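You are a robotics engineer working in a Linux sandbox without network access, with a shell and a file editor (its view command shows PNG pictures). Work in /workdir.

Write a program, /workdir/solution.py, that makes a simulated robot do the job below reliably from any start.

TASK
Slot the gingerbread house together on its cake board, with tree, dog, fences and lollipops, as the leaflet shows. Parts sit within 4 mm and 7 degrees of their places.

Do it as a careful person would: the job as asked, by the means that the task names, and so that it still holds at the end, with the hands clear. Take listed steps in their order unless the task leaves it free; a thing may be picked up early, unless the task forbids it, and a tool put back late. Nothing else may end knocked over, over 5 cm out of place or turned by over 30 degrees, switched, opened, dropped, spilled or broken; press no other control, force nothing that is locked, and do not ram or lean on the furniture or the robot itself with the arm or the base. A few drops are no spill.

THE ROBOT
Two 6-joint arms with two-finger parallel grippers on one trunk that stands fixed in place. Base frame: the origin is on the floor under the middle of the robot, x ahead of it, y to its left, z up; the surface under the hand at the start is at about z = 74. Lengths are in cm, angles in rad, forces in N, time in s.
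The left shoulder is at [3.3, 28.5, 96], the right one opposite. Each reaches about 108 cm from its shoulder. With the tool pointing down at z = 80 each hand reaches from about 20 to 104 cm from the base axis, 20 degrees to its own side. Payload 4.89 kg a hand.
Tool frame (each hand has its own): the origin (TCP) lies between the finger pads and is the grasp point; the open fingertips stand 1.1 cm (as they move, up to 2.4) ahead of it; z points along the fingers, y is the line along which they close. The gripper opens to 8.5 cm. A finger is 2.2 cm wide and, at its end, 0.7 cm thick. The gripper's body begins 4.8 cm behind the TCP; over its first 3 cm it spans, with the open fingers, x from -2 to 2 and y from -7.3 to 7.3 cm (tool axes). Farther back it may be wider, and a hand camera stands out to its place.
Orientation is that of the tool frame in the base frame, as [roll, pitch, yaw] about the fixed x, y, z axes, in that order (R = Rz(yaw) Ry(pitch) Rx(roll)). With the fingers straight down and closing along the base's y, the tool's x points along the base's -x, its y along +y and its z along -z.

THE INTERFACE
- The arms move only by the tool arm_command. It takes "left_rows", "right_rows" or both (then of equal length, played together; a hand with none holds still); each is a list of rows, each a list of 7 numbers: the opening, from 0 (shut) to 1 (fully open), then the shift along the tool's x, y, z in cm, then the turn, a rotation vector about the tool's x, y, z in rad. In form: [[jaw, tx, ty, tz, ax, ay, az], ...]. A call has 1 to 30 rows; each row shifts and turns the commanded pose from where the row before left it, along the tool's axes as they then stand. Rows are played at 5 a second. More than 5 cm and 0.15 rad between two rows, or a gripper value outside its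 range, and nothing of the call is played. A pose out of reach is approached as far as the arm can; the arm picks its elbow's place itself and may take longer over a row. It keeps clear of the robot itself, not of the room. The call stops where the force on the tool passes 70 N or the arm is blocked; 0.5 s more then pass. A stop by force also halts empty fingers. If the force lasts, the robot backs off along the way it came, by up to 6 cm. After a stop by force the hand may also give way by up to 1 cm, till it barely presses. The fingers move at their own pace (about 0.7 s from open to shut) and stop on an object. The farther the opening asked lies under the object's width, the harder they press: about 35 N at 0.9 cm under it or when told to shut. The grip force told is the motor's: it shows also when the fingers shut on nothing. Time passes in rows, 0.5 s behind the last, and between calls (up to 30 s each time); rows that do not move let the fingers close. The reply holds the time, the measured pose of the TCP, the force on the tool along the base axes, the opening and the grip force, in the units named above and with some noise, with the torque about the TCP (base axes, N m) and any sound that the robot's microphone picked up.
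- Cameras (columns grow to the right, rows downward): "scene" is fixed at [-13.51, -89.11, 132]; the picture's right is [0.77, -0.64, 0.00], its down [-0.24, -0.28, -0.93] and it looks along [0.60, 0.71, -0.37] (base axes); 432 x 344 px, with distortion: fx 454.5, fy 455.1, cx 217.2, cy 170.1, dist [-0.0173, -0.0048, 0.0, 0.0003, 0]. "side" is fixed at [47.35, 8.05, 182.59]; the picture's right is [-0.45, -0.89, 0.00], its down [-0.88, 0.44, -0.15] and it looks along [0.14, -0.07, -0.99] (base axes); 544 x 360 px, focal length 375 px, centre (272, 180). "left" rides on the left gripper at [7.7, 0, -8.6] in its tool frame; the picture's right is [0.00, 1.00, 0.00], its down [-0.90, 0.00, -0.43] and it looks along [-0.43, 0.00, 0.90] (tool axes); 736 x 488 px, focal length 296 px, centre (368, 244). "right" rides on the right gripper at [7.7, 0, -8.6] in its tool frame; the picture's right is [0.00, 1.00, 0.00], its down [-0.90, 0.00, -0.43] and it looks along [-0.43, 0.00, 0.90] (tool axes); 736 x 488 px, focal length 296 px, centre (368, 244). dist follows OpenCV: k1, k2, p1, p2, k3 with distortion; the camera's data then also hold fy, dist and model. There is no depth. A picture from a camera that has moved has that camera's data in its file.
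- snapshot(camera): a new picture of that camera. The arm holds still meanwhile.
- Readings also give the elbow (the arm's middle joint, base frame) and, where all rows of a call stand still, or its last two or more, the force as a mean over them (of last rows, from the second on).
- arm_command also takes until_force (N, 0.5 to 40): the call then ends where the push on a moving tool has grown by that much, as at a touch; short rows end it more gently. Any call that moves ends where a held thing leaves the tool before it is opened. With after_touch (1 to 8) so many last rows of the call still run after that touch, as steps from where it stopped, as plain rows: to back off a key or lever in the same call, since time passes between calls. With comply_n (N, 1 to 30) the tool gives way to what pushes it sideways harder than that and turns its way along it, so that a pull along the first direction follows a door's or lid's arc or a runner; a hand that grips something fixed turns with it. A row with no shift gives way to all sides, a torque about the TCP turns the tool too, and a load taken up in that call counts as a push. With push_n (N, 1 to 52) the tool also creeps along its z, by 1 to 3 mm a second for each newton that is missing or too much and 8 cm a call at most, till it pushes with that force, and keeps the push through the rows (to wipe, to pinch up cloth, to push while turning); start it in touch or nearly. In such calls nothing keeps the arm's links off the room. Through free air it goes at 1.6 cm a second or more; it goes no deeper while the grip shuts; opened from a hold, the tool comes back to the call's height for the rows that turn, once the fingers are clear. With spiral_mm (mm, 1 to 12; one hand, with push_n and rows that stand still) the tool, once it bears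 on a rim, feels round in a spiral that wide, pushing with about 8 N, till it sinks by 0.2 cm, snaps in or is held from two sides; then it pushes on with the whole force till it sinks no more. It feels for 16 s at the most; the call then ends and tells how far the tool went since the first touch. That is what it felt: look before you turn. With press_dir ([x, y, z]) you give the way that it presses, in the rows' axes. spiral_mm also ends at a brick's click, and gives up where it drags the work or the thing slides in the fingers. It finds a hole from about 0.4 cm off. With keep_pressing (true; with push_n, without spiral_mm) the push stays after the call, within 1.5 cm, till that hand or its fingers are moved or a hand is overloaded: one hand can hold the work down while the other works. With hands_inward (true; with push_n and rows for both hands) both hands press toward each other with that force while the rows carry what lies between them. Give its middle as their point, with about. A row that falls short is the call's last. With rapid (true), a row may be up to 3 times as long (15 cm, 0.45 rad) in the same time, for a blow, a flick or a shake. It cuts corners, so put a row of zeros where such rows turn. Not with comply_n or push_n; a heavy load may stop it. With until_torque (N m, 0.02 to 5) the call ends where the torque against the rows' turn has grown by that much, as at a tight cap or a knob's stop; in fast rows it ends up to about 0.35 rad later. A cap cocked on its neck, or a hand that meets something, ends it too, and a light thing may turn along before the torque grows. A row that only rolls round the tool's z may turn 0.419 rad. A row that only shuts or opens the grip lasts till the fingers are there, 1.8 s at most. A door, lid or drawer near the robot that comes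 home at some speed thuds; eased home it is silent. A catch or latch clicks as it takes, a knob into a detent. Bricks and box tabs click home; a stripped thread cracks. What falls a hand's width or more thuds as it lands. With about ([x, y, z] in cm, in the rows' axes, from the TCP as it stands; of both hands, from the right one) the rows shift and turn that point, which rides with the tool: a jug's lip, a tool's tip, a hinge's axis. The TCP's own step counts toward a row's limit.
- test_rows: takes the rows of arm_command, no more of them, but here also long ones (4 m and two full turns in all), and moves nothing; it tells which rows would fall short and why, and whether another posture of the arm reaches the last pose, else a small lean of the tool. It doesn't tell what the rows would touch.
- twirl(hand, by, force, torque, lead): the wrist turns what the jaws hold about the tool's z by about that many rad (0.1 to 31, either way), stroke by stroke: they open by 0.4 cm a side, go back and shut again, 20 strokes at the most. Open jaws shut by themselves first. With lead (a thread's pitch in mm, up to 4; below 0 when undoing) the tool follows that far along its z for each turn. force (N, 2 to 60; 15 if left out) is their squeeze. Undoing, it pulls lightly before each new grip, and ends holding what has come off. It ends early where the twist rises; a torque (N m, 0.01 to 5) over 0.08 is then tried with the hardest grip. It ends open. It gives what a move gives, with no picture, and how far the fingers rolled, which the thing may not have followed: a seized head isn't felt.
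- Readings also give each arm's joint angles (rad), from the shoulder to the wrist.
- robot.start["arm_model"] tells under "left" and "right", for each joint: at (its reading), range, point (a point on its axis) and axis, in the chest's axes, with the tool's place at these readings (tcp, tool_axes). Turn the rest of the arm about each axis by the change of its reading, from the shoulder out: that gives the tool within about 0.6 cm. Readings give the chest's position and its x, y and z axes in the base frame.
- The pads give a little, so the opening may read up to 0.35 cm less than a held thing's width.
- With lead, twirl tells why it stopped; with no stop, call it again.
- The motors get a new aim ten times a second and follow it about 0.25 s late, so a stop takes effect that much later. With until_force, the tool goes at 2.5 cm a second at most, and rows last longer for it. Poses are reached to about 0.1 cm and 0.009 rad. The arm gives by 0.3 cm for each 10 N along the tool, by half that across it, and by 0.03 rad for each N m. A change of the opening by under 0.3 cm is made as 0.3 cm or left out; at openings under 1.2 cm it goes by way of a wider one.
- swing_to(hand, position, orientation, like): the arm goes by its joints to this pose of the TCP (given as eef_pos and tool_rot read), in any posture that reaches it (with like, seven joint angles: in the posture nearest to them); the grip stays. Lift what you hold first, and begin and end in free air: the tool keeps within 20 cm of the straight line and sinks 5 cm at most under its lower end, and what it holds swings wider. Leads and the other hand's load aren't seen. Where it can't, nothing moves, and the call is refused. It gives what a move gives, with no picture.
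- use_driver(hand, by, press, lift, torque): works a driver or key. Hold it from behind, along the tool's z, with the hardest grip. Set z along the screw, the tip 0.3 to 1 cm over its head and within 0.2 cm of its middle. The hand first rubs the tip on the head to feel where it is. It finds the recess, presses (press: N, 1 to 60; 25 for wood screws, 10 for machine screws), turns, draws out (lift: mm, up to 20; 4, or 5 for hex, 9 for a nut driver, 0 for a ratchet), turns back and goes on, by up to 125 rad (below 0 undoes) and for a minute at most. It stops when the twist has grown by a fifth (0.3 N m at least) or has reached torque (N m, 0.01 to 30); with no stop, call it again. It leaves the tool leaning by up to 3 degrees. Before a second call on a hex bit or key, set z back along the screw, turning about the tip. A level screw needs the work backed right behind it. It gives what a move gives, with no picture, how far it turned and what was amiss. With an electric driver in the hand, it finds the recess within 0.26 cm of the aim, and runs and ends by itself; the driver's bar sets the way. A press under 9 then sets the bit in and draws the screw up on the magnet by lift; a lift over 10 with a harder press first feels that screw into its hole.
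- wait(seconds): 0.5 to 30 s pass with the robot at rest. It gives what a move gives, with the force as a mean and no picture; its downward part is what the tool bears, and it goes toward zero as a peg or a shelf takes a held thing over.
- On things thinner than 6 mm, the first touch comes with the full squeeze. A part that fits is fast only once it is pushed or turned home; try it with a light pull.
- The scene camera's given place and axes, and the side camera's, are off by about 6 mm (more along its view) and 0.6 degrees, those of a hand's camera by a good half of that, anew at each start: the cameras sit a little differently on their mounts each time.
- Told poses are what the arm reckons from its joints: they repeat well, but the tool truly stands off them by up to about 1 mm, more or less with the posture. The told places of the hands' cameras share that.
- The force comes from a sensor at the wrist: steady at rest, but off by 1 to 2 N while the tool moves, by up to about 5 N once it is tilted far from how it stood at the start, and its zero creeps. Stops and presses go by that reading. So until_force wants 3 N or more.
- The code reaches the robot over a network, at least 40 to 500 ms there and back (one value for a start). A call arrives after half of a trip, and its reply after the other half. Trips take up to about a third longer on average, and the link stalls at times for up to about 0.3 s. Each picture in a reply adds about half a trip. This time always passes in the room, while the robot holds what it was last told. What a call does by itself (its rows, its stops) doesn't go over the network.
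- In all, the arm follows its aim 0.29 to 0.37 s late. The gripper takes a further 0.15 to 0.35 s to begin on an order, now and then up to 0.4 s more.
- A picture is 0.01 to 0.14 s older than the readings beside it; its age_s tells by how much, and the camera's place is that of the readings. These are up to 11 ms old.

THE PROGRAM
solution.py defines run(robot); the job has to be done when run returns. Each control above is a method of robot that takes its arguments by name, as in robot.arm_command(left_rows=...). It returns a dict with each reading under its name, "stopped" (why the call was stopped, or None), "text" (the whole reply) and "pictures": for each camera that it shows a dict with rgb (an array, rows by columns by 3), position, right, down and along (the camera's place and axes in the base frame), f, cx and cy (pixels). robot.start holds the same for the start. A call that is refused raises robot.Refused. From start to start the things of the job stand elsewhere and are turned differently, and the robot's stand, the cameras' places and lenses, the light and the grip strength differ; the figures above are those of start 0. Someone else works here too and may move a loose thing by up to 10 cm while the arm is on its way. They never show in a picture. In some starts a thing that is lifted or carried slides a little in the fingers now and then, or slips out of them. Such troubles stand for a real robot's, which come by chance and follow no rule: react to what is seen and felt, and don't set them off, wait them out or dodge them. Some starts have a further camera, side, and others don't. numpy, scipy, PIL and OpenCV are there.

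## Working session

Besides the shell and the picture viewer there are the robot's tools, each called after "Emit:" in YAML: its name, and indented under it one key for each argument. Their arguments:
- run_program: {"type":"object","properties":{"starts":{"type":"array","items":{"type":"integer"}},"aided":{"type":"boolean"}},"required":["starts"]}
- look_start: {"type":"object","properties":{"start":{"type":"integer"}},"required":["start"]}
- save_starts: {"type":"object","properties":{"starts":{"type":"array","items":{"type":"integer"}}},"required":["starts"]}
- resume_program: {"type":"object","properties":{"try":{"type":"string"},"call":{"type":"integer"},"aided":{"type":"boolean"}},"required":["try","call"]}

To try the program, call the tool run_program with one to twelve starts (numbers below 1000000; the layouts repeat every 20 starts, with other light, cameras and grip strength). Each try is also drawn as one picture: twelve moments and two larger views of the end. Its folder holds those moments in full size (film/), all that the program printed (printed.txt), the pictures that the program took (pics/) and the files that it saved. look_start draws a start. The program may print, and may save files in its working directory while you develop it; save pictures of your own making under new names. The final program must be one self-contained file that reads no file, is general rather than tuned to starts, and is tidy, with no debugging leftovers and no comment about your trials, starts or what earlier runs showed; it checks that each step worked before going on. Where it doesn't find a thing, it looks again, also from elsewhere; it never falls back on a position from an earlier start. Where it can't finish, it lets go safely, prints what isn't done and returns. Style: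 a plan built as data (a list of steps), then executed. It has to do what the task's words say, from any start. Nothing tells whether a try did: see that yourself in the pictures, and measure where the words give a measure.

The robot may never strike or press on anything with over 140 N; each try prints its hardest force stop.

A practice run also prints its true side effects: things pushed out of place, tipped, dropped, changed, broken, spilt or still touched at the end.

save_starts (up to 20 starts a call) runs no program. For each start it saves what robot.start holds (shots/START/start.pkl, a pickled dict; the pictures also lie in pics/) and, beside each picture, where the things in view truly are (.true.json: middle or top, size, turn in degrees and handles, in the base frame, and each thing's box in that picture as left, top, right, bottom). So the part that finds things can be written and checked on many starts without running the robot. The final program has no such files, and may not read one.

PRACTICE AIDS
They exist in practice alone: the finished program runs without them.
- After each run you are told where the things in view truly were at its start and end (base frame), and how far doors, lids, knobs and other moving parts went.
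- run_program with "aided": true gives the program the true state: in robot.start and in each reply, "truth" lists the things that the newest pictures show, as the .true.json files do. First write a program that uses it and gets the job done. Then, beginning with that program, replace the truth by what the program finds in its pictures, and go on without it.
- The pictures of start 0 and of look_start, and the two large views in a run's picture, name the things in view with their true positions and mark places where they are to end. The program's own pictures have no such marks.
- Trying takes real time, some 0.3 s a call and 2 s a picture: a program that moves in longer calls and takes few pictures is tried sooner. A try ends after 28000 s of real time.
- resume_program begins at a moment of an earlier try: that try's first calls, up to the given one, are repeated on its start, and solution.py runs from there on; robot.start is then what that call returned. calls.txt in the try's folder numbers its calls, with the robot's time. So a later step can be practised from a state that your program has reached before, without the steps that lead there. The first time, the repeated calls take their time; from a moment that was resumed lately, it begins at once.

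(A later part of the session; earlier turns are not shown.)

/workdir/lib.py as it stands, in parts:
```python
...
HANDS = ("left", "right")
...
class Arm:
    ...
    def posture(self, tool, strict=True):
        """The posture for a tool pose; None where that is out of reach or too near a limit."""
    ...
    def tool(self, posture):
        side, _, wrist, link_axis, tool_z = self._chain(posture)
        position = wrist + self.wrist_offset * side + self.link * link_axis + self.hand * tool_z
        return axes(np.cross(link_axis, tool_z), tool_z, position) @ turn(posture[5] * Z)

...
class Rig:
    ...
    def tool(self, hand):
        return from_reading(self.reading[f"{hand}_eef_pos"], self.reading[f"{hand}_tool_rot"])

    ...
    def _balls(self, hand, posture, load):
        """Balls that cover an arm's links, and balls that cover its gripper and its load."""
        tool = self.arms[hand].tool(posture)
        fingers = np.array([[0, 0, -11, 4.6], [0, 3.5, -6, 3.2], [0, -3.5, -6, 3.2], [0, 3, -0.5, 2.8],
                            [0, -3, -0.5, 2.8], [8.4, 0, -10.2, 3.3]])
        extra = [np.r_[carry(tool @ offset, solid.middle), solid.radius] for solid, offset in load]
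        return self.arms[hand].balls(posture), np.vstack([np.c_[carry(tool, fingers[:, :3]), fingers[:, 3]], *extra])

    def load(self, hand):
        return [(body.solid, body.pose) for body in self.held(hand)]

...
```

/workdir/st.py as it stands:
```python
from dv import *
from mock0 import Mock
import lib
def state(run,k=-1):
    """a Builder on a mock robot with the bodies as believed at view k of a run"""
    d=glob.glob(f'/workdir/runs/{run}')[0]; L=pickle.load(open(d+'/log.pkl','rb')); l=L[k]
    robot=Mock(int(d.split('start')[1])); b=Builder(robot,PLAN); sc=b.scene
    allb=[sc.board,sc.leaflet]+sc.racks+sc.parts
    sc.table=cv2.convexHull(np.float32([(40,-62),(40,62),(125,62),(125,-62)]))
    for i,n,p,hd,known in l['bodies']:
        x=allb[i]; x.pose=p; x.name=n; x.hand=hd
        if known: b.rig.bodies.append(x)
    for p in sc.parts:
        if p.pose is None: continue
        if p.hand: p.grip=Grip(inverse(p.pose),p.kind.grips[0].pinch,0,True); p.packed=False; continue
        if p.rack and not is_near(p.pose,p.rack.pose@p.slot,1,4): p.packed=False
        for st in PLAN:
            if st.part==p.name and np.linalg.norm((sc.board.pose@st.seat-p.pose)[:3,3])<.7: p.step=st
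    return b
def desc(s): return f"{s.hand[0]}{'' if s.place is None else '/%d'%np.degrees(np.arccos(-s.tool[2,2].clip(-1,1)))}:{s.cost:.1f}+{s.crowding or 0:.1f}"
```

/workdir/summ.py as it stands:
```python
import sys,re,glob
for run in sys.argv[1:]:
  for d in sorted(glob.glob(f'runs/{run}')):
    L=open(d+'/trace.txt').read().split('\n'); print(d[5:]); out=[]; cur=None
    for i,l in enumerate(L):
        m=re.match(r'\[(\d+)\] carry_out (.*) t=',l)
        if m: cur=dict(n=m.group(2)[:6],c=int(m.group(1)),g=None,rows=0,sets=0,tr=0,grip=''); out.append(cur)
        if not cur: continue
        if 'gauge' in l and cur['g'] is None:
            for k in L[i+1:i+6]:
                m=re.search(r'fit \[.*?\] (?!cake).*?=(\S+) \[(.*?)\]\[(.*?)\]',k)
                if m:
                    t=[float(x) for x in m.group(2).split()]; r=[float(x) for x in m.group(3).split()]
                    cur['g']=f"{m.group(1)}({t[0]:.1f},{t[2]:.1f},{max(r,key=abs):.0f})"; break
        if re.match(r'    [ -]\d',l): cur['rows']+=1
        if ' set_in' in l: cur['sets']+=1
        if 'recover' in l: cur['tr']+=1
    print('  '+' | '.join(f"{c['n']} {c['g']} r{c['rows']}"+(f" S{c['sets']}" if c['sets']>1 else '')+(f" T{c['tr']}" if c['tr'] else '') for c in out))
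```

```bash
cd /workdir && sed -n 140,380p src/c_vision.py
```

```text
    blockers = [other for other in others if other is not body] + view.grippers()
    pixels, normals, lengths = edge_pixels(view, body, index)
    depth = seen[index, 2]
    lifted = carry(view.where(body), points[index] + 0.04 * (first[index] + second[index]))
    own_run, _ = view.cast(lifted - view.camera[:3, 3], [body])
    run, tones = view.cast(view.rays(np.vstack([pixels - 2 * normals, pixels + 2.5 * normals])), blockers)
    behind_run, behind = view.cast(view.rays(pixels + 2.5 * normals), [body])
    (inner_run, outer_run), outer = run.reshape(2, -1), tones[len(index):]
    outer = np.where(behind_run < outer_run, behind, outer)
    clear = (own_run > 1) & (np.minimum(inner_run, outer_run) > depth - 0.25) & (lengths > 0.25)
    return index[clear & (crease[index] | (outer != solid.tones[index]))]


def edge_pixels(view, body, index):
    """Pixels of edge points, the outward normals there and how much the edges are foreshortened."""
    edges = body.solid.edges[index]
    into_camera = inverse(view.camera) @ view.where(body)
    seen = carry(into_camera, edges[:, :3])
    pixels = view.pixels(seen)
    along = view.pixels(carry(into_camera, edges[:, :3] + 0.01 * edges[:, 3:6])) - pixels
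    outward = edges[:, 9:12] + edges[:, 6:9] * (edges[:, 12:] == 0)
    out = view.pixels(carry(into_camera, edges[:, :3] + 0.01 * outward)) - pixels
    normals = unit(along[:, ::-1] * (1, -1))
    normals *= np.where((normals * out).sum(1) < 0, -1, 1)[:, None]
    return pixels, normals, np.linalg.norm(along, axis=1) * seen[:, 2] / (0.01 * view.focal)


def find_edges(view, pixels, normals, tones, creases, reach):
    """Searches along the normals for where each tone ends.  Returns the offsets and their strengths."""
    offsets = np.arange(-reach - 3, reach + 3.01, 0.5)
    light = sample(view.light, pixels[:, None] + offsets[:, None] * normals[:, None])
    colours = light ** (1 / GAMMA)
    inner = shades((colours[:, :-12] + 2 * colours[:, 2:-10]) / 3)
    outer = shades((colours[:, 12:] + 2 * colours[:, 10:-2]) / 3)
    change = np.log((colours[:, 3:-9] + 0.03) / (colours[:, 9:-3] + 0.03)) @ CONTRASTS
    strength = np.linalg.norm(change, axis=2)
    score = np.tanh(strength / 0.25)
    for tone in np.unique(tones):
        rows = tones == tone
        darker = np.clip(np.log(inner[rows, :, 2] / outer[rows, :, 2]) / 0.25, 0, 1)
        score[rows] *= likeness(inner[rows], tone)
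        if tone != "stem":
            score[rows] *= np.maximum(1 - likeness(outer[rows], tone), darker * creases[rows, None])
    best = np.argmax(score * (1 + 0.3 * strength.clip(0, 1)) * (1 - 0.4 * (offsets[6:-6] / reach) ** 2), 1)
    rows = np.arange(len(pixels))
    centre = best + 6
    direction = light[rows, centre - 4] - light[rows, centre + 4]
    window = light[rows[:, None], centre[:, None] + np.arange(-6, 7)]
    profile = (window * direction[:, None]).sum(2)
    slope = np.maximum(profile[:, :-2] - profile[:, 2:], 0)
    peak = np.argmax(slope[:, 2:-2], 1) + 2
    slope = np.maximum(slope - 0.4 * slope[rows, peak][:, None], 0) * (np.abs(np.arange(11) - peak[:, None]) <= 3)
    middle = (slope * (np.arange(11) - 5)).sum(1) / np.maximum(slope.sum(1), 1e-9)
    return offsets[centre] + middle / 2, score[rows, best]


@dataclass
class Match:
    """How many of a body's edge points should show, and how many of them were found in place."""
    expected: int = 0
    found: int = 0

    @property
    def share(self):
        return self.found / max(self.expected, 1)


def fit(views, free, others=(), reaches=(8, 4, 2), loose_views=None, mounts=None):
    """Moves bodies until their edges lie on those in the pictures.

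    `free` maps each body to the doubt of its pose, `loose_views` does so for the
    hands' poses in the views and `mounts` for the cameras in the hands.  Returns
    a Match for each body.
    """
    unknowns = ([(body, "pose", weights) for body, weights in free.items()]
                + [(view, "error", weights) for view, weights in (loose_views or {}).items()]
                + [(mount, "pose", weights) for mount, weights in (mounts or {}).items()])
    columns = {id(owner): slice(6 * k, 6 * k + 6) for k, (owner, _, _) in enumerate(unknowns)}
    first = [getattr(owner, name) for owner, name, _ in unknowns]
    prior = block_diag(*[weights for _, _, weights in unknowns])
    bodies = list(free) + [body for body in others if body not in free]
    matches = {}
    for reach in reaches:
        found = []
        matches = {body: Match() for body in free}
        for view, body in itertools.product(views, free):
            index = visible_edges(view, body, bodies)
            if len(index):
                pixels, normals, _ = edge_pixels(view, body, index)
                offsets, scores = find_edges(view, pixels, normals, body.solid.tones[index],
                                             body.solid.edges[index, 12] > 0, reach)
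                good = scores > 0.2
                matches[body].expected += len(index)
                found.append((view, body, body.solid.edges[index[good], :3],
                              (pixels + offsets[:, None] * normals)[good], normals[good], scores[good]))
        for scale in (reach, reach / 2, max(reach / 4, 0.5), max(reach / 4, 0.5)):
            matrix = prior.copy()
            vector = -prior @ np.concatenate([to_step(inverse(start) @ getattr(owner, name))
                                              for start, (owner, name, _) in zip(first, unknowns)])
            for match in matches.values():
                match.found = 0
            for view, body, points, targets, normals, scores in found:
                residuals, jacobian = _linearise(view, body, points, targets, normals, columns, len(prior))
                weights = scores / (1 + (residuals / scale) ** 2) ** 2
                matrix += jacobian.T @ (jacobian * weights[:, None])
                vector -= jacobian.T @ (residuals * weights)
                matches[body].found += int((np.abs(residuals) < 1.2).sum())
            step = np.linalg.solve(matrix, vector)
            for owner, name, _ in unknowns:
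                setattr(owner, name, getattr(owner, name) @ from_step(step[columns[id(owner)]]))
    return matches


def _linearise(view, body, points, targets, normals, columns, count):
    into_camera = inverse(view.camera) @ view.where(body)
    seen = carry(into_camera, points)
    residuals = ((view.pixels(seen) - targets) * normals).sum(1)
    slope = np.c_[normals, -(normals * seen[:, :2]).sum(1) / seen[:, 2]] * view.focal / seen[:, 2:]
    jacobian = np.zeros((len(points), count))

    def enter(owner, frame, sign):
        if id(owner) in columns:
            local = slope @ frame[:3, :3]
            jacobian[:, columns[id(owner)]] = sign * np.c_[local, np.cross(carry(inverse(frame), seen), local)]

    enter(body, into_camera, 1)
    enter(view.mount, np.eye(4), -1)
    if body.hand != view.hand:
        enter(view, inverse(view.mount.pose), -1)
    return residuals, jacobian


class Clues:
    """What a view shows of some tones beyond what the known bodies and the table account for."""
    STEP = 4

    def __init__(self, view, known, tones):
        self.view, self.into = view, inverse(view.camera)
        columns, rows = view.size // self.STEP
        grid = np.stack(np.meshgrid(np.arange(columns), np.arange(rows)), -1).reshape(-1, 2)
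        run, expected = view.cast(view.rays((grid + 0.5) * self.STEP - 0.5), list(known) + view.grippers())
        self.depth = np.float32(np.minimum(run, 999).reshape(rows, columns))
        shade = cv2.resize(view.shade, None, fx=0.5, fy=0.5, interpolation=cv2.INTER_NEAREST_EXACT)

        def region(tone, growth=1):
            mask = cv2.dilate(np.uint8(expected == tone).reshape(rows, columns), np.ones((growth, growth)))
            return cv2.resize(mask, shade.shape[1::-1], interpolation=cv2.INTER_NEAREST)

        def showing(tone):
            return likeness(shade, tone) * (cv2.dilate(likeness(shade, "red"), np.ones((9, 9))) if tone == "mint" else 1)

        usual = sum(region(tone) * likeness(shade, tone) for tone in np.unique(expected) if tone)
        self.maps = {tone: np.float32((showing(tone) - usual) * (1 - (region(tone, 3) | region("", 3)))) for tone in tones}

    def at(self, points, tone):
        """For rows of points, from 1 where the tone shows there to -1 where the view passes through, and if in sight."""
        seen = carry(self.into, points)
        pixels = self.view.pixels(seen)
        in_sight = (sample(self.depth, (pixels + 0.5) / self.STEP - 0.5) > seen[..., 2] - 1) & self.view.framed(pixels, 0)
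        return sample(self.maps[tone], (pixels - 1) / 2) * in_sight, in_sight


def evidence(clues, points, tone):
    """What the views that have these points in sight say of the tone there, on the whole."""
    values, sights = np.sum([clue.at(points, tone) for clue in clues], 0)
    return values / (sights + 2)


def support(clues, solid, poses):
    """The area that the solid accounts for in a mean view that has it in sight, at each of these poses."""
    total, views = np.zeros((2, len(poses)))
    for prism, clue in itertools.product(solid.shown, clues):
        points = prism.filling @ poses[:, :3, :3].transpose(0, 2, 1) + poses[:, None, :3, 3]
        directions = np.einsum("ni,nij->nj", unit(points[:, 0] - clue.view.camera[:3, 3]), poses[:, :3, :3])
        values, sights = clue.at(points, prism.tone)
        total += prism.seen_area(directions) * values.mean(1)
        views += sights.mean(1) / len(solid.shown)
    return total / (views + 2)


def arranged(solid, rotations, middles):
    """Poses with these rotations that have the solid's middle at these points, or clear of the table."""
    poses = rotations.copy()
    poses[:, :3, 3] = middles - poses[:, :3, :3] @ solid.middle
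    poses[:, 2, 3] = np.maximum(poses[:, 2, 3], TABLE - (poses[:, 2, :3] @ solid.skin.T).min(1))
    return poses


def polish(clues, solid, start, spread):
    """Searches about a pose, so far along and about the base's axes, for the one with the most support."""
    random, best, area = np.random.default_rng(0), start, 0
    for scale in (1, 1, 0.6, 0.4, 0.25, 0.15):
        steps = random.normal(size=(120, 6)) * spread * scale
        steps[0] = 0
        poses = arranged(solid, turns(steps[:, 3:]) @ best, carry(best, solid.middle) + steps[:, :3])
        areas = support(clues, solid, poses)
        best, area = poses[areas.argmax()], areas.max()
    return area, best


YAWS = turns(np.arange(36)[:, None] * 10 * DEG * Z)
ANY_TURN = np.concatenate([YAWS @ turn(angle * DEG * axis) for angle, axis in ((0, X), (90, X), (-90, X), (90, Y))]
                          + [turns(Rotation.random(1200, 0).as_rotvec())])
CELL = 0.6
GRID = np.stack(np.meshgrid(np.arange(20, 135, CELL), np.arange(-70, 70, CELL), [TABLE], indexing="ij"), -1)[:, :, 0]


def table_outline(views):
    """The corners of the table's top, as far as the views show it."""
    bare = [sample(likeness(view.shade, "table"), view.project(GRID), cv2.BORDER_CONSTANT) > 0.6 for view in views]
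    _, labels, sizes, _ = cv2.connectedComponentsWithStats(cv2.erode(np.uint8(np.any(bare, 0)), np.ones((3, 3))))
    large = 1 + np.flatnonzero(sizes[1:, cv2.CC_STAT_AREA] > 400)
    return cv2.convexHull(np.float32(GRID[np.isin(labels, large), :2])) if len(large) else None


def search(clues, solid, table, level=False):
    """The likeliest poses of a solid over the table, best first; a level one stands upright on the table."""
    prism, random = solid.shown[0], np.random.default_rng(0)
    heights = [prism.filling[:, 2].mean() - solid.skin[:, 2].min()] if level else [0.6, 1.6, 2.8, 4.2, 6, 9, 13]
    size = np.sqrt(prism.seen_area(np.eye(3)).max())
    top = cv2.fillConvexPoly(np.zeros(GRID.shape[:2]), np.int32((table - GRID[0, 0, :2])[..., ::-1] / CELL), 1)
    votes = np.array([cv2.GaussianBlur(evidence(clues, GRID + height * Z, prism.tone).clip(0, 1) * top,
                                       (0, 0), size / CELL / 3) for height in heights])
    rotations = np.tile(YAWS, (20, 1, 1)) if level else ANY_TURN
    reach = 0.1 * size + 0.3
    spread = np.array((reach, reach, 0, 0, 0, 0.08) if level else (reach, reach, 0.5, 0.12, 0.12, 0.12))
    found = []
    while len(found) < 12 and votes.max() > 0.03:
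        layer, row, column = np.unravel_index(votes.argmax(), votes.shape)
        votes[:, np.linalg.norm(GRID - GRID[row, column], axis=2) < 0.8 * size + 1] = 0
        middles = (GRID[row, column] + heights[layer] * Z + rotations[:, :3, :3] @ (solid.middle - prism.filling.mean(0))
                   + level * random.normal(size=(len(rotations), 3)) * spread[:3])
        poses = arranged(solid, rotations, middles * (1, 1, not level))
        found += [polish(clues, solid, poses[index], spread) for index in np.argsort(-support(clues, solid, poses))[:4]]
    found.sort(key=lambda item: -item[0])
    return [place for area, place in found[:8] if area > 0.5 * abs(found[0][0])]
```

```bash
cd /workdir && awk '/carry_out yellow/{f=1} f{print} /inspect/{if(f)exit}' runs/020_start19/trace.txt | awk '/fit /{if(n++<2)print; next} {n=0; print}' | grep -v "^    [ -][0-9]" | cut -c1-170 | head -90; cat > t26.py <<'EOF'
import pickle,sys,numpy as np
L=pickle.load(open(f'runs/{sys.argv[1]}/log.pkl','rb')); name=sys.argv[2]; last={}
for k,l in enumerate(L):
    T=[t for t in l['truth'] or [] if name in t['name']]
    for t in T:
        c=np.array(t['centre']); key=t['name']
        seen=last.setdefault(key,[])
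        if not any(np.abs(c-s[0]).max()<.25 and abs((t['yaw']-s[1]+180)%360-180)<2.5 and abs(t['tilt']-s[2])<2.5 for s in seen):
            seen.append((c,t['yaw'],t['tilt'])); print(k,l['call'],key,c,t['yaw'],t['tilt'])
EOF
python3 t26.py 020_start19 roof
```

```text
[1283] carry_out yellow lollipop t=3514 cpu=330
[1283]  locate yellow lollipop
[1288]   fit [370, 371] yellow lollipop 132/154=0.86 [ 0.22 -0.12 -0.11][ 0.4 -2.7 11.3]
[1288]   fit [370, 371] yellow lollipop 131/160=0.82 [-0.02 0.  0.02][ 0.  0.7 -0. ]
[1288]   -> [ 77.03 -34.98  74.5 ] vs truth [0.03 0.02 0.  ] tilt 90
[1288]  chain  r/45:w3.0:1.7+1.9 r/44:w3.0:1.6+0.0 cpu 0.4
[1291]  has_moved yellow lollipop
[1291]   fit [372] yellow lollipop 62/72=0.86 [ 0.03 -0.04 -0.13][-0.1 -0.3 -3.5]
[1291]   -> False
[1291]  grasp yellow lollipop right
[1296]   pinch True tries 2 err before [-0.02 -0.11 0.03][-0.1 -0.2 0.2] moved [ 0.01 -0.  -0.01][-0. -0. -0.] dF [ 0.  -0.3  0. ]
[1296]   -> width 2.95 grip 2.4 [-2.7  5.2  2. ]
[1297]  chain  r:w3.0:0.0+0.0 r/44:w3.0:1.6+0.0 cpu 0.2
[1297]  set_in yellow lollipop
[1299]   SHORT left [-0.71 0.02 0.2 ][0.2 0.2 0.6] [1.1 2.2 1.7] 43 (None,) {'rest': 4} 4, 1.9] right_mean force: [-2.75, 5.48, 1.8] right_wrist_torque: [-0.72, -0.24, -0
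[1302]   gauge yellow lollipop
[1302]    fit [373] yellow lollipop 25/42=0.60 [ 0.05 -0.09 -0.06][-0.2 -0.5 -0.1]
[1302]    fit [373] yellow lollipop 24/29=0.83 [-0.35 -0.35 0.45][-7.1 3.3 0.1]
[1302]    -> vs truth [ 0.29 -0.41 -0.3 ] tilt 0
[1310]   has_moved cake board
[1310]    fit [374, 375, 376] cake board 364/402=0.91 [-0.02 0.  -0. ][0. 0. 0.]
[1310]    -> False
[1310]   line_up
[1310]    fit [374, 375, 376] yellow lollipop 56/110=0.51 [ 0.16 -0.03 0.03][-0.3 -1.5 -0. ] cake board 364/402=0.91 [-0.02 0.  0. ][0. 0. 0.]
[1310]    -> vs truth [ 0.15 -0.45 -0.34] tilt 8
[1310]   lower yellow lollipop
[1361]   gauge yellow lollipop
[1361]    fit [377, 378] yellow lollipop 12/61=0.20 [ 0.12 0.1 -0.01][ 0.5 -1.1 0. ]
[1361]    fit [377, 378] yellow lollipop 10/73=0.14 [-0.02 0.04 -0. ][0.2 0.2 0. ]
[1361]    TROUBLE the yellow lollipop can't be made out in the fingers
[1362]   TROUBLE the yellow lollipop can't be made out in the fingers
[1362]  recover
[1364]  locate yellow lollipop
[1364]   hunt yellow lollipop
[1379]    has_moved cake board
[1379]     fit [380, 381, 382, 383] cake board 597/646=0.92 [ 0.06 -0.04 0. ][ 0. -0. -0.]
[1379]     -> False
[1379]    has_moved garden rack
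[1379]     fit [380, 381, 382, 383] garden rack 430/471=0.91 [-0.03 0.31 0. ][ 0.  0. -0.2]
[1379]     -> False
[1379]    has_moved house rack
[1379]     fit [380, 381, 382, 383] house rack 693/791=0.88 [-0.02 -0.03 0.01][ 0. -0. -0.]
[1379]     -> False
[1379]    find_part yellow lollipop
[1379]     fit [380, 381, 382, 383] yellow lollipop 37/79=0.47 [ 0.47 -0.09 -0.34][-7.5 -5. -4.4]
[1379]     fit [380, 381, 382, 383] yellow lollipop 36/82=0.44 [-0.04 -0.14 -0.5 ][ 0. -3.4 -4.9]
[1379]     -> False vs truth [-0.34  1.35  4.26] tilt 90
[1397]    has_moved cake board
[1397]     fit 12 cake board 1544/1640=0.94 [ 0.05 -0.01 0.01][ 0. 0. -0.]
[1397]     -> False
[1397]    has_moved garden rack
[1397]     fit 12 garden rack 2636/2782=0.95 [-0.01 0.35 -0. ][ 0.  0. -0.3]
[1397]     -> False
[1397]    has_moved house rack
[1397]     fit 12 house rack 2134/2386=0.89 [-0.02 -0.01 -0. ][-0. -0. 0.]
[1397]     -> False
[1397]    find_part yellow lollipop
[1397]     fit 12 yellow lollipop 88/185=0.48 [-0.04 0.71 -0.3 ][ 1.7  0.6 -15.3]
[1397]     fit 12 yellow lollipop 41/129=0.32 [-0.02 0.  0.16][-0. -1.2 0. ]
[1397]     -> False vs truth [-0.34  1.35  4.26] tilt 90
[1415]    has_moved cake board
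[1415]     fit 20 cake board 2605/2770=0.94 [ 0.05 -0.01 0.01][ 0. -0. -0.]
[1415]     -> False
[1415]    has_moved garden rack
[1415]     fit 20 garden rack 4625/4954=0.93 [-0.01 0.35 -0. ][ 0.  0. -0.3]
[1415]     -> False
[1415]    has_moved house rack
[1415]     fit 20 house rack 3831/4221=0.91 [-0.02 -0.  -0.01][-0. -0. 0.]
[1415]     -> False
[1415]    find_part yellow lollipop
[1415]     fit 20 yellow lollipop 170/285=0.60 [0.05 0.55 0.09][ -1.6 -1.1 -27.9]
[1415]     fit 20 yellow lollipop 79/209=0.38 [ 0.09 0.  -0.09][-0. -0.8 0. ]
[1415]     -> True vs truth [ 1.31 -4.01 -0.81] tilt 90
[1420]   fit [400, 401] yellow lollipop 46/65=0.71 [ 0.54 -0.56 -0.02][-3.1 -6.1 -5.7]
[1420]   fit [400, 401] yellow lollipop 37/56=0.66 [ 0.47 -0.68 0.08][-4.9 -5.8 -4.7]
[1420]   -> [59.44  6.82 75.95] vs truth [ 1.14 -3.98 -1.15] tilt 90
[1420]  chain  r/27:w3.0:1.2+1.9 r/36:w3.0:1.6+0.0 cpu 0.7
[1423]  has_moved yellow lollipop
[1423]   fit [402] yellow lollipop 23/24=0.96 [-0.01 -0.04 0.07][-1.6 0.6 0.4]
[1423]   -> False
[1423]  grasp yellow lollipop right
[1429]   pinch True tries 2 err before [ 0.15 -0.24 0.18][-0.  0.1 0.2] moved [ 0.  -0.  -0.01][-0. -0.1 0. ] dF [-0.1  0.4  0.2]
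[1429]   -> width 2.95 grip 2.2 [ 0.7  1.9 -1.4]
[1430]  chain  r:w3.0:0.0+0.0 r/36:w3.0:1.6+0.0 cpu 0.1
[1430]  set_in yellow lollipop
[1441]   gauge yellow lollipop
[1441]    fit [403, 404, 405, 406] yellow lollipop 30/169=0.18 [ 0.17 -0.17 0.06][-0.2 -1.4 0.1]
[1441]    fit [403, 404, 405, 406] yellow lollipop 12/178=0.07 [-0.06 -0.32 0.13][-1.5 0.5 -0.1]
[1441]    TROUBLE the yellow lollipop can't be made out in the fingers
[1441]   TROUBLE the yellow lollipop can't be made out in the fingers
0 0 roof panel [57.1 39.4 75.3] -17.0 0
0 0 roof panel [ 58.3 -30.4  75.3] -3.0 0
60 315 roof panel [ 58.1 -21.9  75.3] -1.0 0
68 343 roof panel [60.2  1.6 88.7] 19.0 35
71 365 roof panel [61.5  2.1 86.8] 19.0 35
78 391 roof panel [71.1  5.2 88.7] -161.0 35
81 411 roof panel [69.5  4.8 86.9] -161.0 35
403 1436 roof panel [60.8  1.3 87.2] 27.0 36
```

```bash
cd /workdir && grep -h "SHORT" runs/020_*/trace.txt | grep -v "e+" | awk '{print}' | grep -iE "other arm|reach" | cut -c1-120 | head -12; grep -n -B14 -m1 "meet the other" runs/020_start13/trace.txt | cut -c1-160 | grep -v fit; grep -m1 "meet the other" runs/020_start13/trace.txt | cut -c1-900
```

```text
[367]   SHORT right [ 1.75 -1.04 0.02][-0.7 0.6 1.6] [ 0.9 -0.2 -1.7] 44 (None,) {'rest': 1} es: [0.787, 0.648, 0.0, 1.4
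[372]   SHORT right [ 1.69 -1.02 0.05][-0.7 1. 17.7] [ 1.   0.1 -1.9] 5 (None,) {'rest': 1} t_joint angles: [0.789, 0.64
[377]   SHORT right [ 1.69 -1.04 0.05][-0.8 1. 17.7] [ 0.9  0.1 -1.9] 5 (None,) {'rest': 1} ht_joint angles: [0.787, 0.6
[382]   SHORT right [ 1.69 -1.04 0.05][-0.8 1. 17.7] [ 0.9  0.  -1.9] 5 (None,) {'rest': 1} ht_joint angles: [0.787, 0.6
[1083]    SHORT right [-0.22 -0.36 -0.47][-2.  1.  4.5] [-1.4 -0.7  0.6] 21 (8.5,) {'rest': 4} ngles: [-0.775, -0.873, 0
[1084]    SHORT right [-3.61 -5.13 7.64][-11.1  1.7 -17.6] [-1.6 -0.6  0.5] 10 (8.5,) {'rest': 4} angles: [-0.775, -0.87
388-[355] carry_out roof panel t=930 cpu=90
389-[355]  locate roof panel
392-[359]   -> [ 46.4  -18.85  75.3 ] vs truth [-0.1   0.15 -0.  ] tilt 0
393-[359]  chain  r/0:w2.0:0.1+0.0 r/35:w2.0:0.6+0.0 cpu 0.1
394-[361]  has_moved roof panel
396-[361]   -> False
397-[361]  grasp roof panel right
398-[364]   pinch True tries 1 err before [-0.12 0.01 0.13][ 0. -0. -0.3] moved [0.  0.  0.01][-0. -0. 0.] dF [-0.3 -0.3  0. ]
399-[364]   -> width 2.0 grip 4.0 [-0.3  0.6 -1. ]
400-[365]  chain  r:w2.0:0.0+0.0 r/35:w2.0:0.6+0.0 cpu 0.1
401-[365]  set_in roof panel
402:[367]   SHORT right [ 1.75 -1.04 0.02][-0.7 0.6 1.6] [ 0.9 -0.2 -1.7] 44 (None,) {'rest': 1} es: [0.787, 0.648, 0.0, 1.487, 2.538, 2.026, -0.75] right_elbow
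[367]   SHORT right [ 1.75 -1.04 0.02][-0.7 0.6 1.6] [ 0.9 -0.2 -1.7] 44 (None,) {'rest': 1} es: [0.787, 0.648, 0.0, 1.487, 2.538, 2.026, -0.75] right_elbow: [23.59, -23.29, 129.92] right hand out of reach, approached as far as the arm can: row 14 (row 14: the arm would meet the other arm; short by 2.2 cm and 0.035 rad) right joints allow a turn about the tool's z of: [3.665, -2.269] chest position: [0.01, 0.01, 96.01] chest axes: [[1.0, 0.0001, 0.0], [-0.0001, 1.0, 0.0], [0.0, 0.0, 1.0]]
```

```bash
cd /workdir && grep -E "^\[108[34]\].*SHORT" runs/020_start19/trace.txt runs/020_start*/trace.txt | cut -c1-700 | sort -u | head -3; cat > t27.py <<'EOF'
from st import *
L=pickle.load(open('runs/020_start13/log.pkl','rb'))
k=[i for i,l in enumerate(L) if l['call']>367][0]
for i in (k-1,k,k+1,k+2,k+3):
  l=L[i]; print(i,l['call'],l['hand'],[l['tools'][h][:3,3] for h in HANDS])
b=state('020_start13',k-1); rig=b.rig; l=L[k-1]
pl=rig.arms['left'].posture(l['tools']['left'],False); print(pl)
q=[0.787, 0.648, 0.0, 1.487, 2.538, 2.026, -0.75]
pr=np.array([q[0],q[1],q[3],q[1]+q[3]+np.pi/2-q[4],q[5],q[6]]); print(rig.arms['right'].tool(pr))
for sg in (1,-1):
  pr[4]=np.pi/2+sg*(q[5]-np.pi/2)
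  print(rig.arms['right'].tool(pr)[:3,3])
  A=np.vstack(rig._balls('right',pr,[])); B=np.vstack(rig._balls('left',pl,[]))
  D=np.linalg.norm(A[:,None,:3]-B[:,:3],axis=2)-A[:,3:]-B[:,3]
  for n in np.argsort(D.ravel())[:4]: i,j=np.unravel_index(n,D.shape); print(i,j,D[i,j],A[i],B[j])
EOF
python3 t27.py
```

```text
runs/020_start8/trace.txt:[1083]    SHORT right [-0.22 -0.36 -0.47][-2.  1.  4.5] [-1.4 -0.7  0.6] 21 (8.5,) {'rest': 4} ngles: [-0.775, -0.873, 0.0, 2.52, 1.761, 1.197, -1.101] right_elbow: [-16.79, -18.71, 123.31] right hand out of reach, approached as far as the arm can: row 21 (row 21: the arm would meet the robot's body; short by 0.7 cm and 0.087 rad) right joints allow a turn about the tool's z of: [4.014, -1.92] chest position: [-0.0, 0.0, 96.01] chest axes: [[1.0, 0.0, 0.0], [0.0, 1.0, 0.0], [0.0, 0.0, 1.0]]
runs/020_start8/trace.txt:[1084]    SHORT right [-3.61 -5.13 7.64][-11.1  1.7 -17.6] [-1.6 -0.6  0.5] 10 (8.5,) {'rest': 4} angles: [-0.775, -0.873, 0.0, 2.519, 1.761, 1.197, -1.101] right_elbow: [-16.79, -18.71, 123.31] right hand out of reach, approached as far as the arm can: row 2 (row 2: the arm would meet the robot's body; short by 1.1 cm and 0.035 rad) right joints allow a turn about the tool's z of: [4.014, -1.92] chest position: [-0.0, 0.0, 96.01] chest axes: [[1.0, 0.0, 0.0], [0.0, 1.0, 0.0], [0.0, 0.0, 1.0]]
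72 361 right [array([75.43, 20.18, 94.46]), array([ 46.435, -18.693,  81.705])]
73 390 left [array([ 82.044, -18.291,  89.786]), array([ 90.09, -26.86,  79.84])]
74 393 left [array([83.937, -8.58 , 92.793]), array([ 90.09, -26.88,  79.84])]
75 394 right [array([83.95, -8.66, 92.82]), array([ 90.127, -26.852,  79.861])]
76 399 right [array([83.95, -8.66, 92.83]), array([ 91.233, -26.915,  86.325])]
[ 0.002  0.915  0.731  2.125  1.932 -0.521]
[[-0.125 -0.819  0.56  58.064]
 [-0.992  0.109 -0.061 14.134]
 [-0.011 -0.563 -0.826 92.857]
 [ 0.     0.     0.     1.   ]]
[58.064 14.134 92.857]
23 5 3.42152165193413 [ 43.388  15.73  114.508   4.6  ] [ 39.725  28.269 121.925   7.   ]
22 5 4.491624414946006 [ 44.508  15.609 112.856   4.8  ] [ 39.725  28.269 121.925   7.   ]
23 4 4.833842400404857 [ 43.388  15.73  114.508   4.6  ] [ 32.988  28.257 116.742   7.   ]
22 4 5.744352738368374 [ 44.508  15.609 112.856   4.8  ] [ 32.988  28.257 116.742   7.   ]
[42.991 29.16  92.857]
22 5 4.491624414946006 [ 44.508  15.609 112.856   4.8  ] [ 39.725  28.269 121.925   7.   ]
24 5 4.787336638375363 [ 44.404  16.542 111.479   4.6  ] [ 39.725  28.269 121.925   7.   ]
23 5 4.801128869223254 [ 44.634  14.489 114.508   4.6  ] [ 39.725  28.269 121.925   7.   ]
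25 4 5.348768909499919 [ 44.174  18.595 108.449   4.6  ] [ 32.988  28.257 116.742   7.   ]
```

```bash
cd /workdir && for r in 020_start2 020_start12 020_start15 020_start13; do grep -A1 -E "has_moved (door|window|wall|forked|pointed|dog|fence|roof|red|yellow|pepp)" runs/$r/trace.txt | grep fit | sed 's/.*fit \[[0-9]*\] //' | cut -c1-80 | head -14| awk '{printf "%s | ", $0} END{print ""}'; done; sed -n 110,290p src/a_geometry.py | grep -n "def \|class " ; grep -A12 "^class Body" src/a_geometry.py; grep -A6 "def level_doubt" src/a_geometry.py
```

```text
door gable 86/113=0.76 [-0.07 -0.14 0. ][-0.2 -0.  0.2] | window gable 102/113=0.90 [ 0.  -0.15 0. ][-0.5 -0.  0.1] | wall 75/84=0.89 [-0.01 -0.13 -0. ][-0.4 0.2 0.1] | wall 32/35=0.91 [-0.02 0.02 0.02][-0.4 0.2 0.3] | wall 78/89=0.88 [ 0.01 -0.24 -0. ][-0.9 0.4 -0.2] | roof panel 97/101=0.96 [ 0.01 0.01 -0.04][-0.3 0.2 -0. ] | roof panel 94/100=0.94 [-0.09 -0.21 -0.06][0.6 0.1 0. ] | peppermint stick 72/78=0.92 [-0.06 0.07 0.05][-0.  0.1 -1.1] | forked tree half 65/68=0.96 [-0.02 0.04 -0. ][-0.  0.7 0.4] | pointed tree half 64/65=0.98 [ 0.04 0.01 -0. ][ 0.3 0. -0.2] | dog 73/95=0.77 [ 0.1 -0.16 0.01][-1.2 -1.3 0.1] | fence 37/38=0.97 [0.19 0.07 0. ][-0. -2.9 0.6] | fence 36/37=0.97 [0.25 0.11 0. ][ 1. -3.1 0.2] | red lollipop 76/82=0.93 [-0.12 0.18 -0.08][-0.3 -0.1 -1.9] | 
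door gable 85/127=0.67 [ 0.02 0.  -0. ][0.4 0.2 0. ] | window gable 85/104=0.82 [ 0.07 -0.15 -0. ][-0.3 1.  0.3] | wall 56/59=0.95 [-0.2 -0.05 -0. ][-0.4 1.3 1.1] | wall 108/138=0.78 [-0.02 -0.09 -0. ][-1. -1.5 0.6] | wall 113/128=0.88 [ 0.04 -0.21 0. ][-0.9 0.8 0.7] | roof panel 93/108=0.86 [0.16 0.31 0.02][ 0.4 1.5 -0. ] | roof panel 99/105=0.94 [-0.01 -0.08 -0.03][ 0.3 -0.5 0. ] | peppermint stick 69/76=0.91 [0.03 0.05 0.01][-0.1 0.1 -0.4] | forked tree half 73/78=0.94 [-0.03 -0.04 -0.04][ 0.1 -1.4 0.4] | pointed tree half 74/79=0.94 [-0.02 -0.02 -0.06][ 0.1 -0.1 -0.1] | dog 58/69=0.84 [-0.05 -0.16 -0.01][-1.2 1.5 0.3] | fence 35/39=0.90 [ 0.09 -0.04 0.07][-0.4 -5.5 -0.2] | fence 38/45=0.84 [ 0.06 -0.01 0.04][ 1.1 -1.5 -0.2] | red lollipop 59/69=0.86 [-0.02 -0.  -0.02][-0.3 0.1 6.7] | 
door gable 95/117=0.81 [ 0.06 -0.14 -0. ][-0.1 -0.4 0. ] | window gable 106/117=0.91 [-0.01 -0.11 0. ][-0.2 -0.3 -0.1] | wall 62/82=0.76 [-0.01 -0.01 -0. ][0.1 0.2 0.1] | wall 69/82=0.84 [-0.03 0.01 0. ][-0.3 0.5 0.4] | wall 27/42=0.64 [-0.01 -0.02 -0.03][-0.2 -0. -0.4] | roof panel 97/103=0.94 [ 0.03 0.04 -0.02][0.4 0. 0. ] | roof panel 94/100=0.94 [ 0.07 -0.07 -0.04][0.3 0. 0.1] | peppermint stick 71/78=0.91 [-0.  -0.18 -0.09][ 2.2 -0.1 0.1] | forked tree half 66/68=0.97 [-0.05 -0.05 -0. ][-0.4 0.7 0. ] | forked tree half 73/78=0.94 [ 0.  0.05 -0. ][-0.1 1.8 0. ] | forked tree half 66/72=0.92 [ 0.06 -0.04 -0. ][-0. -0.2 -0.6] | pointed tree half 57/59=0.97 [ 0.01 -0.11 0. ][-0.3 -0.1 -1.4] | dog 86/93=0.92 [ 0.06 0.11 -0. ][0.8 0.1 0.4] | fence 35/39=0.90 [ 0.09 -0.17 0. ][-2.3 -3.2 -0.4] | 
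door gable 112/131=0.85 [-0.01 0.02 -0. ][-0. -0.3 0.2] | window gable 126/136=0.93 [-0.16 -0.05 0. ][-0.1 0.7 -0.1] | wall 68/90=0.76 [ 0.01 -0.09 0. ][ 0. -0.3 -0.3] | wall 74/75=0.99 [-0.03 -0.21 -0. ][-0.7 0.1 -0.3] | roof panel 94/101=0.93 [ 0.11 -0.04 0.04][-0.4 -0.1 0. ] | roof panel 100/103=0.97 [ 0.08 0.02 -0. ][-0.1 -0. -0.1] | roof panel 99/105=0.94 [-0.  -0.04 0. ][ 0.2 -0.1 0. ] | peppermint stick 70/76=0.92 [ 0.04 -0.  0.07][-0.9 -0.  0.1] | forked tree half 66/70=0.94 [0.17 0.01 0. ][-0.4 0.8 -0.4] | pointed tree half 64/65=0.98 [-0.  0.01 -0. ][ 0.2 -0.6 0.3] | dog 46/62=0.74 [0.17 0.07 0. ][ 0.9 -0.8 1.2] | fence 36/38=0.95 [0.23 0.12 0. ][ 0.4 -2.8 0.5] | fence 43/54=0.80 [-0.05 0.1 -0. ][0.7 0.5 0.1] | red lollipop 69/76=0.91 [-0.05 -0.12 -0.06][-0.8 0.4 0.9] | 
9:def box(x0, x1, y0, y1):
13:def centred(x, y, length, width):
17:def circle(x, y, radius, corners=16):
23:def mirrored(half):
28:def clipped(length, width, corner):
33:class Prism:
36:    def __init__(self, rings, low, high, tone=None, basis=FLAT, creases=False):
48:    def moved(self, offset):
52:    def _inside(self, points):
58:    def distance(self, points, within):
74:    def first_hit(self, origin, rays):
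94:    def edges(self, spacing):
115:    def filling(self):
121:    def seen_area(self, directions):
129:class Solid:
132:    def __init__(self, prisms, spacing=0.35):
145:    def distance(self, points, within=3.0):
150:class Body:
162:    def middle(self):
165:    def level_doubt(self, *sizes):
170:def clearance(first, first_pose, second, second_pose, within=3.0):
class Body:
    """A solid somewhere: in the base frame, or in the tool frame of the hand that holds it.

    Between the fingers a soft thing is squashed to a share of its size.
    """
    solid: Solid
    pose: np.ndarray
    name: str = ""
    hand: str = None
    squash: float = field(default=1.0, kw_only=True)

    @property
    def middle(self):
    def level_doubt(self, *sizes):
        """The doubt along and about the base's axes, at the body's middle."""
        return doubt(sizes, inverse(self.pose) @ shift(self.middle))


def clearance(first, first_pose, second, second_pose, within=3.0):
    """The gap between two solids, told exactly up to `within`; below zero they overlap."""
```

```bash
cd /workdir && python3 summ.py '020*' | cut -c1-700; awk '/carry_out window/{f=1} f{print} /carry_out wall/{if(f)exit}' runs/020_start8/trace.txt | cut -c1-150 | sed -n '13,75p'
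```

```text
020_start10
  door g 0.87(0.1,-0.0,-0) r10 | window 0.87(0.2,-0.0,-0) r10 | wall 0.76(0.1,0.0,-1) r42 | wall 0.79(-0.2,0.2,-1) r38 | roof p 0.88(-0.0,0.2,-0) r11 | roof p 0.75(0.0,-0.2,1) r10 | pepper None r0 T12
020_start12
  door g 0.86(-0.1,0.1,1) r12 | window 0.86(-0.0,0.2,1) r17 | wall 0.74(-0.1,0.2,-0) r50 S2 T1 | wall 0.87(-0.2,0.2,0) r33 | roof p 0.79(0.3,0.1,1) r10 | roof p 0.93(-0.0,0.1,0) r10 | pepper 0.62(-0.1,0.0,1) r8 | forked 0.64(0.3,0.3,1) r20 S3 T1 | pointe 0.71(-0.4,0.2,0) r26 S2 T1 | dog 0.81(-0.1,0.1,1) r7 | fence 0.78(0.1,0.1,1) r11 | fence 0.78(0.1,-0.0,-1) r11 | red lo 0.81(0.1,0.0,-3) r10 T3 | yellow 0.79(-0.0,0.1,0) r10
020_start13
  door g 0.86(0.1,0.1,-1) r10 | window 0.83(0.1,0.2,-1) r10 | wall 0.82(0.1,0.2,-0) r33 | wall 0.74(0.1,0.1,1) r33 | roof p 0.74(-0.0,0.2,0) r10 | roof p 0.88(-0.0,0.2,0) r10 S9 T8 | pepper 0.57(-0.0,0.1,1) r8 | forked 0.85(0.1,0.5,1) r9 | pointe 0.68(-0.1,0.2,-1) r28 | dog 0.88(0.2,0.3,1) r24 S2 T1 | fence 0.73(0.3,0.4,-1) r10 | fence 0.78(0.3,0.4,-1) r9 S2 | red lo 0.83(-0.1,-0.3,1) r7 | yellow 0.79(-0.1,-0.4,0) r10 T1
020_start15
  door g 0.88(-0.0,0.1,-0) r18 | window 0.85(0.0,0.4,0) r9 | wall 0.75(-0.0,0.2,-0) r34 | wall 0.69(-0.2,0.4,-1) r69 S2 T1 | roof p 0.85(0.0,-0.4,-0) r10 | roof p 0.86(0.1,-0.3,-2) r9 | pepper 0.68(-0.0,0.0,0) r6 | forked 0.72(-0.0,0.3,1) r10 T2 | pointe 0.80(-0.1,0.4,0) r43 | dog 0.78(-0.1,-0.8,3) r10 S2 | fence 0.77(-0.0,-0.1,-0) r9 | fence 0.84(0.1,0.0,0) r9 | red lo 0.76(-0.4,-0.1,3) r34 S5 T12
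020_start19
  door g 0.88(0.0,-0.0,-1) r20 | window 0.91(-0.2,0.1,-1) r10 | wall 0.79(-0.1,0.2,-1) r35 | wall 0.75(-0.1,0.2,-2) r35 | roof p 0.88(0.0,0.2,0) r11 | roof p 0.61(0.0,0.2,-0) r9 | pepper 0.59(0.3,0.0,2) r14 S2 T1 | forked 0.80(0.3,0.6,-1) r8 S3 T9 | pointe 0.85(0.0,0.1,-0) r28 | dog 0.86(0.1,0.4,2) r9 | fence 0.89(0.0,0.4,-0) r10 | fence 0.73(0.2,-0.1,-2) r8 | red lo 0.82(0.1,0.0,8) r9 | yellow 0.60(0.1,-0.1,-0) r40 S9 T9 | roof p None r0 T12
020_start2
  door g 0.87(-0.2,0.1,-1) r10 | window 0.85(-0.2,0.2,-1) r27 | wall 0.71(-0.2,0.2,1) r66 S2 T1 | wall 0.80(0.2,0.2,-1) r36 | roof p 0.85(-0.0,0.2,0) r10 | roof p 0.63(0.1,0.5,-4) r10 S2 T1 | pepper 0.67(-0.0,-0.0,1) r7 | forked 0.82(0.1,0.1,1) r10 | pointe 0.79(0.3,0.2,-0) r28 | dog 0.80(-0.1,0.1,1) r9 | fence 0.88(-0.2,0.0,1) r15 | fence 0.83(-0.1,0.2,-2) r10 | red lo 0.70(0.1,0.1,1) r10 | yellow 0.64(0.0,-0.0,-2) r10
020_start4
  door g 0.93(-0.1,0.2,-1) r49 | window 0.81(-0.3,0.4,-0) r70 S4 T1 | wall 0.77(0.1,0.2,0) r33 | wall 0.81(0.2,0.3,-1) r33 | roof p 0.89(0.0,0.1,0) r11 | roof p 0.64(0.1,0.5,-5) r10 S3 | pepper 0.78(-0.2,-0.0,-0) r8 | forked 0.76(0.3,0.3,-1) r10 | pointe 0.77(0.3,0.4,0) r30 S3 T1 | dog 0.85(-0.0,0.2,1) r9 | fence 0.78(0.1,0.2,-0) r10 | fence 0.85(0.1,0.3,-1) r10 | red lo 0.60(0.0,-0.1,-1) r10 | yellow 0.74(-0.1,0.4,1) r10 | yellow 0.73(0.1,0.1,-1) r18 S2 T1
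020_start8
  door g 0.86(-0.2,0.2,1) r30 | window 0.68(-0.3,-0.1,2) r174 S5 T2 | wall 0.77(0.2,0.5,-1) r33 S2 | wall 0.85(0.1,0.5,1) r34 T1 | roof p 0.81(0.0,0.1,0) r14 T1 | roof p 0.79(-0.1,-0.3,-0) r10 | pepper 0.64(-0.0,0.0,-0) r8 | forked 0.73(-0.0,-0.1,0) r10 | pointe 0.83(0.1,-0.1,0) r28 | dog 0.94(0.1,0.0,0) r8 | fence 0.87(-0.0,-0.0,0) r10 | fence 0.92(0.1,0.1,-0) r9 | red lo 0.68(-0.0,0.1,-2) r9 T1 | yellow 0.83(0.1,0.2,-1) r10
[139]  grasp window gable left
[146]   pinch True tries 3 err before [0.21 0.04 0.27][0.2 0.1 0.3] moved [ 0.  -0.  -0.01][-0.1 -0. -0.1] dF [-0.6 -0.2 -0.3]
[146]   -> width 0.67 grip 3.6 [-0.8 -0.1  1.1]
[147]  chain  l:w0.7:0.0+0.0 l/0:w0.7:0.1+0.0 cpu 0.1
[147]  set_in window gable
[153]   has_moved cake board
[153]    fit [33, 34] cake board 362/362=1.00 [-0.  -0.04 0. ][ 0. 0. -0.]
[153]    -> False
[153]   gauge window gable
[153]    fit [33, 34] window gable 164/242=0.68 [-0.32 0.32 -0.07][ 1.7 0. -0.6]
[153]    -> vs truth [ 0.15 -0.15 -0.33] tilt 0
[153]   line_up
[153]    fit [33, 34] window gable 179/260=0.69 [-0.  0.15 0.16][ 0.8 0.2 -0.1] cake board 338/339=1.00 [-0.  -0.04 -0. ][ 0. 0. -0.]
[153]    -> vs truth [ 0.14 -0.21 -0.17] tilt 0
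[153]   lower window gable
[196]   SHORT left [ 0.36 -0.25 0.46][-0. -0.  0.4] [-0.2  0.1  0.3] 1 () {}  -1.883] right_contact_force: [1.1, -0.5, -0.3] right_wrist_torque: [0.09
     0.30  0.10  1.25 rot [ 0.24 -0.17 -0.14] F [-0.4  0.1 -0.5] g 4.0
    -0.01  0.07  1.50 rot [ 0.17  0.28 -0.2 ] F [-0.2  0.4  0.5] g 3.8
     0.02 -0.07  1.58 rot [-0.34  0.16  0.32] F [-0.   0.9 -0.3] g 3.5
     0.02  0.04  1.52 rot [ 0.24 -0.23 -0.2 ] F [-0.2  0.5 -0.3] g 4.0
    -0.01  0.10  1.19 rot [ 0.24 -0.12 -0.2 ] F [-0.1  0.6  0.3] g 4.3
    -0.02  0.15  1.15 rot [ 0.24 -0.12 -0.2 ] F [0.6 0.5 4.2] g 3.4
     0.30  0.25  1.14 rot [ 0.24 -0.12 -0.14] F [-0.5  0.6  2.5] g 3.1
     0.05  0.08  1.22 rot [ 0.12  0.28 -0.2 ] F [-0.4  1.  -0.6] g 3.5
     0.04 -0.03  1.29 rot [-0.28 -0.24  0.2 ] F [-0.6  1.4 -0.6] g 3.8
     0.02 -0.01  1.36 rot [-0.16 -0.24  0.2 ] F [-0.6  0.7 -0.7] g 3.5
     0.03  0.07  1.13 rot [-0.28 -0.24  0.2 ] F [ 0.1 -0.2  2.2] g 3.6
     0.30  0.15  1.12 rot [ 0.24 -0.12 -0.25] F [-0.4  0.1  0.4] g 3.7
     0.00 -0.00  1.33 rot [0.17 0.34 0.2 ] F [-0.1  0.7 -0.5] g 4.2
     0.14 -0.09  1.46 rot [-0.28 -0.24 -0.26] F [-0.3  0.9 -0.8] g 3.5
    -0.04  0.02  1.43 rot [ 0.24 -0.12  0.26] F [-0.1  0.3  0.3] g 3.9
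    -0.04  0.01  1.11 rot [ 0.24 -0.12  0.26] F [-0.9  0.8  1. ] g 3.7
    -0.08  0.02  1.02 rot [ 0.23 -0.06  0.26] F [-0.3  0.8  4.4] g 3.7
     0.24  0.34  0.97 rot [ 0.23 -0.   -0.25] F [-1.1  1.2  2.5] g 4.0
     0.14  0.06  1.07 rot [-0.28 -0.24  0.26] F [-0.4  0.8 -0.3] g 4.4
     0.01  0.15  1.23 rot [ 0.12  0.34 -0.26] F [-0.6  0.3 -0.2] g 3.7
    -0.02  0.14  1.22 rot [ 0.24 -0.12  0.2 ] F [-0.9  0.8 -0.9] g 3.5
    -0.02  0.13  0.98 rot [ 0.24 -0.12  0.2 ] F [-0.8  1.   2.2] g 4.0
     0.28  0.12  0.98 rot [ 0.24 -0.12 -0.31] F [-0.2  0.7  0.7] g 3.6
     0.01 -0.03  1.23 rot [0.11 0.4  0.2 ] F [-0.8  1.  -0.2] g 3.7
    -0.25 -0.31  1.76 rot [-0.22 -0.24  0.2 ] F [-0.2  0.7 -0.8] g 3.7
    -0.02 -0.20  1.46 rot [-0.22 -0.24  0.2 ] F [-0.5  0.9 -0. ] g 3.9
    -0.01 -0.21  1.07 rot [-0.22 -0.24  0.2 ] F [-0.1  0.9 -0. ] g 3.5
    -0.01 -0.22  0.97 rot [-0.22 -0.24  0.2 ] F [-0.2  0.8  3. ] g 3.5
    -0.02  0.15  1.18 rot [ 0.24 -0.12  0.2 ] F [-0.2  0.7 -0.5] g 3.7
    -0.09 -0.09  1.11 rot [-0.34  0.28  0.2 ] F [-0.3  0.1 -0.1] g 3.7
     0.01  0.06  1.18 rot [ 0.24 -0.12 -0.31] F [-0.1  0.8  0.1] g 3.7
     0.09  0.06  1.08 rot [ 0.24 -0.17  0.21] F [-0.8  1.1  0.1] g 3.6
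     0.10  0.06  0.97 rot [ 0.24 -0.17  0.21] F [-0.4  1.5  3.1] g 3.9
     0.03  0.03  1.22 rot [ 0.24 -0.17  0.21] F [-0.4  1.1 -0.5] g 3.4
    -0.09 -0.09  1.25 rot [-0.34  0.28  0.32] F [-0.7  0.8 -0.5] g 3.6
     0.07  0.08  1.17 rot [ 0.24 -0.12 -0.25] F [-0.5  0.7 -0.7] g 3.7
    -0.17  0.01  1.31 rot [0.17 0.4  0.2 ] F [-0.3  0.3 -0.3] g 3.8
    -0.12  0.02  0.97 rot [0.17 0.28 0.2 ] F [-0.9  1.4  0.7] g 4.1
    -0.11  0.03  0.84 rot [0.17 0.46 0.32] F [-1.7  1.5  4.1] g 3.8
    -0.08  0.23  0.96 rot [0.11 0.34 0.2 ] F [-0.4  0.8 -0.6] g 3.3
    -0.02  0.25  1.11 rot [ 0.29 -0.11  0.32] F [-0.2  0.5 -0.2] g 4.2
     0.04  0.09  0.96 rot [-0.22 -0.24 -0.2 ] F [-0.4  0.8 -0.5] g 3.8
    -0.01  0.10  1.05 rot [-0.23  0.28  0.32] F [-0.3  0.2 -0.8] g 4.1
     0.01  0.12  0.84 rot [-0.23  0.28  0.32] F [-0.1  0.3  0.7] g 3.6
    -0.03  0.13  0.69 rot [-0.23  0.28  0.32] F [-0.2 -0.2  3.7] g 3.8
    -0.06 -0.05  0.77 rot [0.11 0.28 0.32] F [-0.7  0.2 -1. ] g 3.5
     0.03 -0.07  0.83 rot [ 0.29 -0.23  0.32] F [-0.5  0.6 -0.6] g 3.9
```

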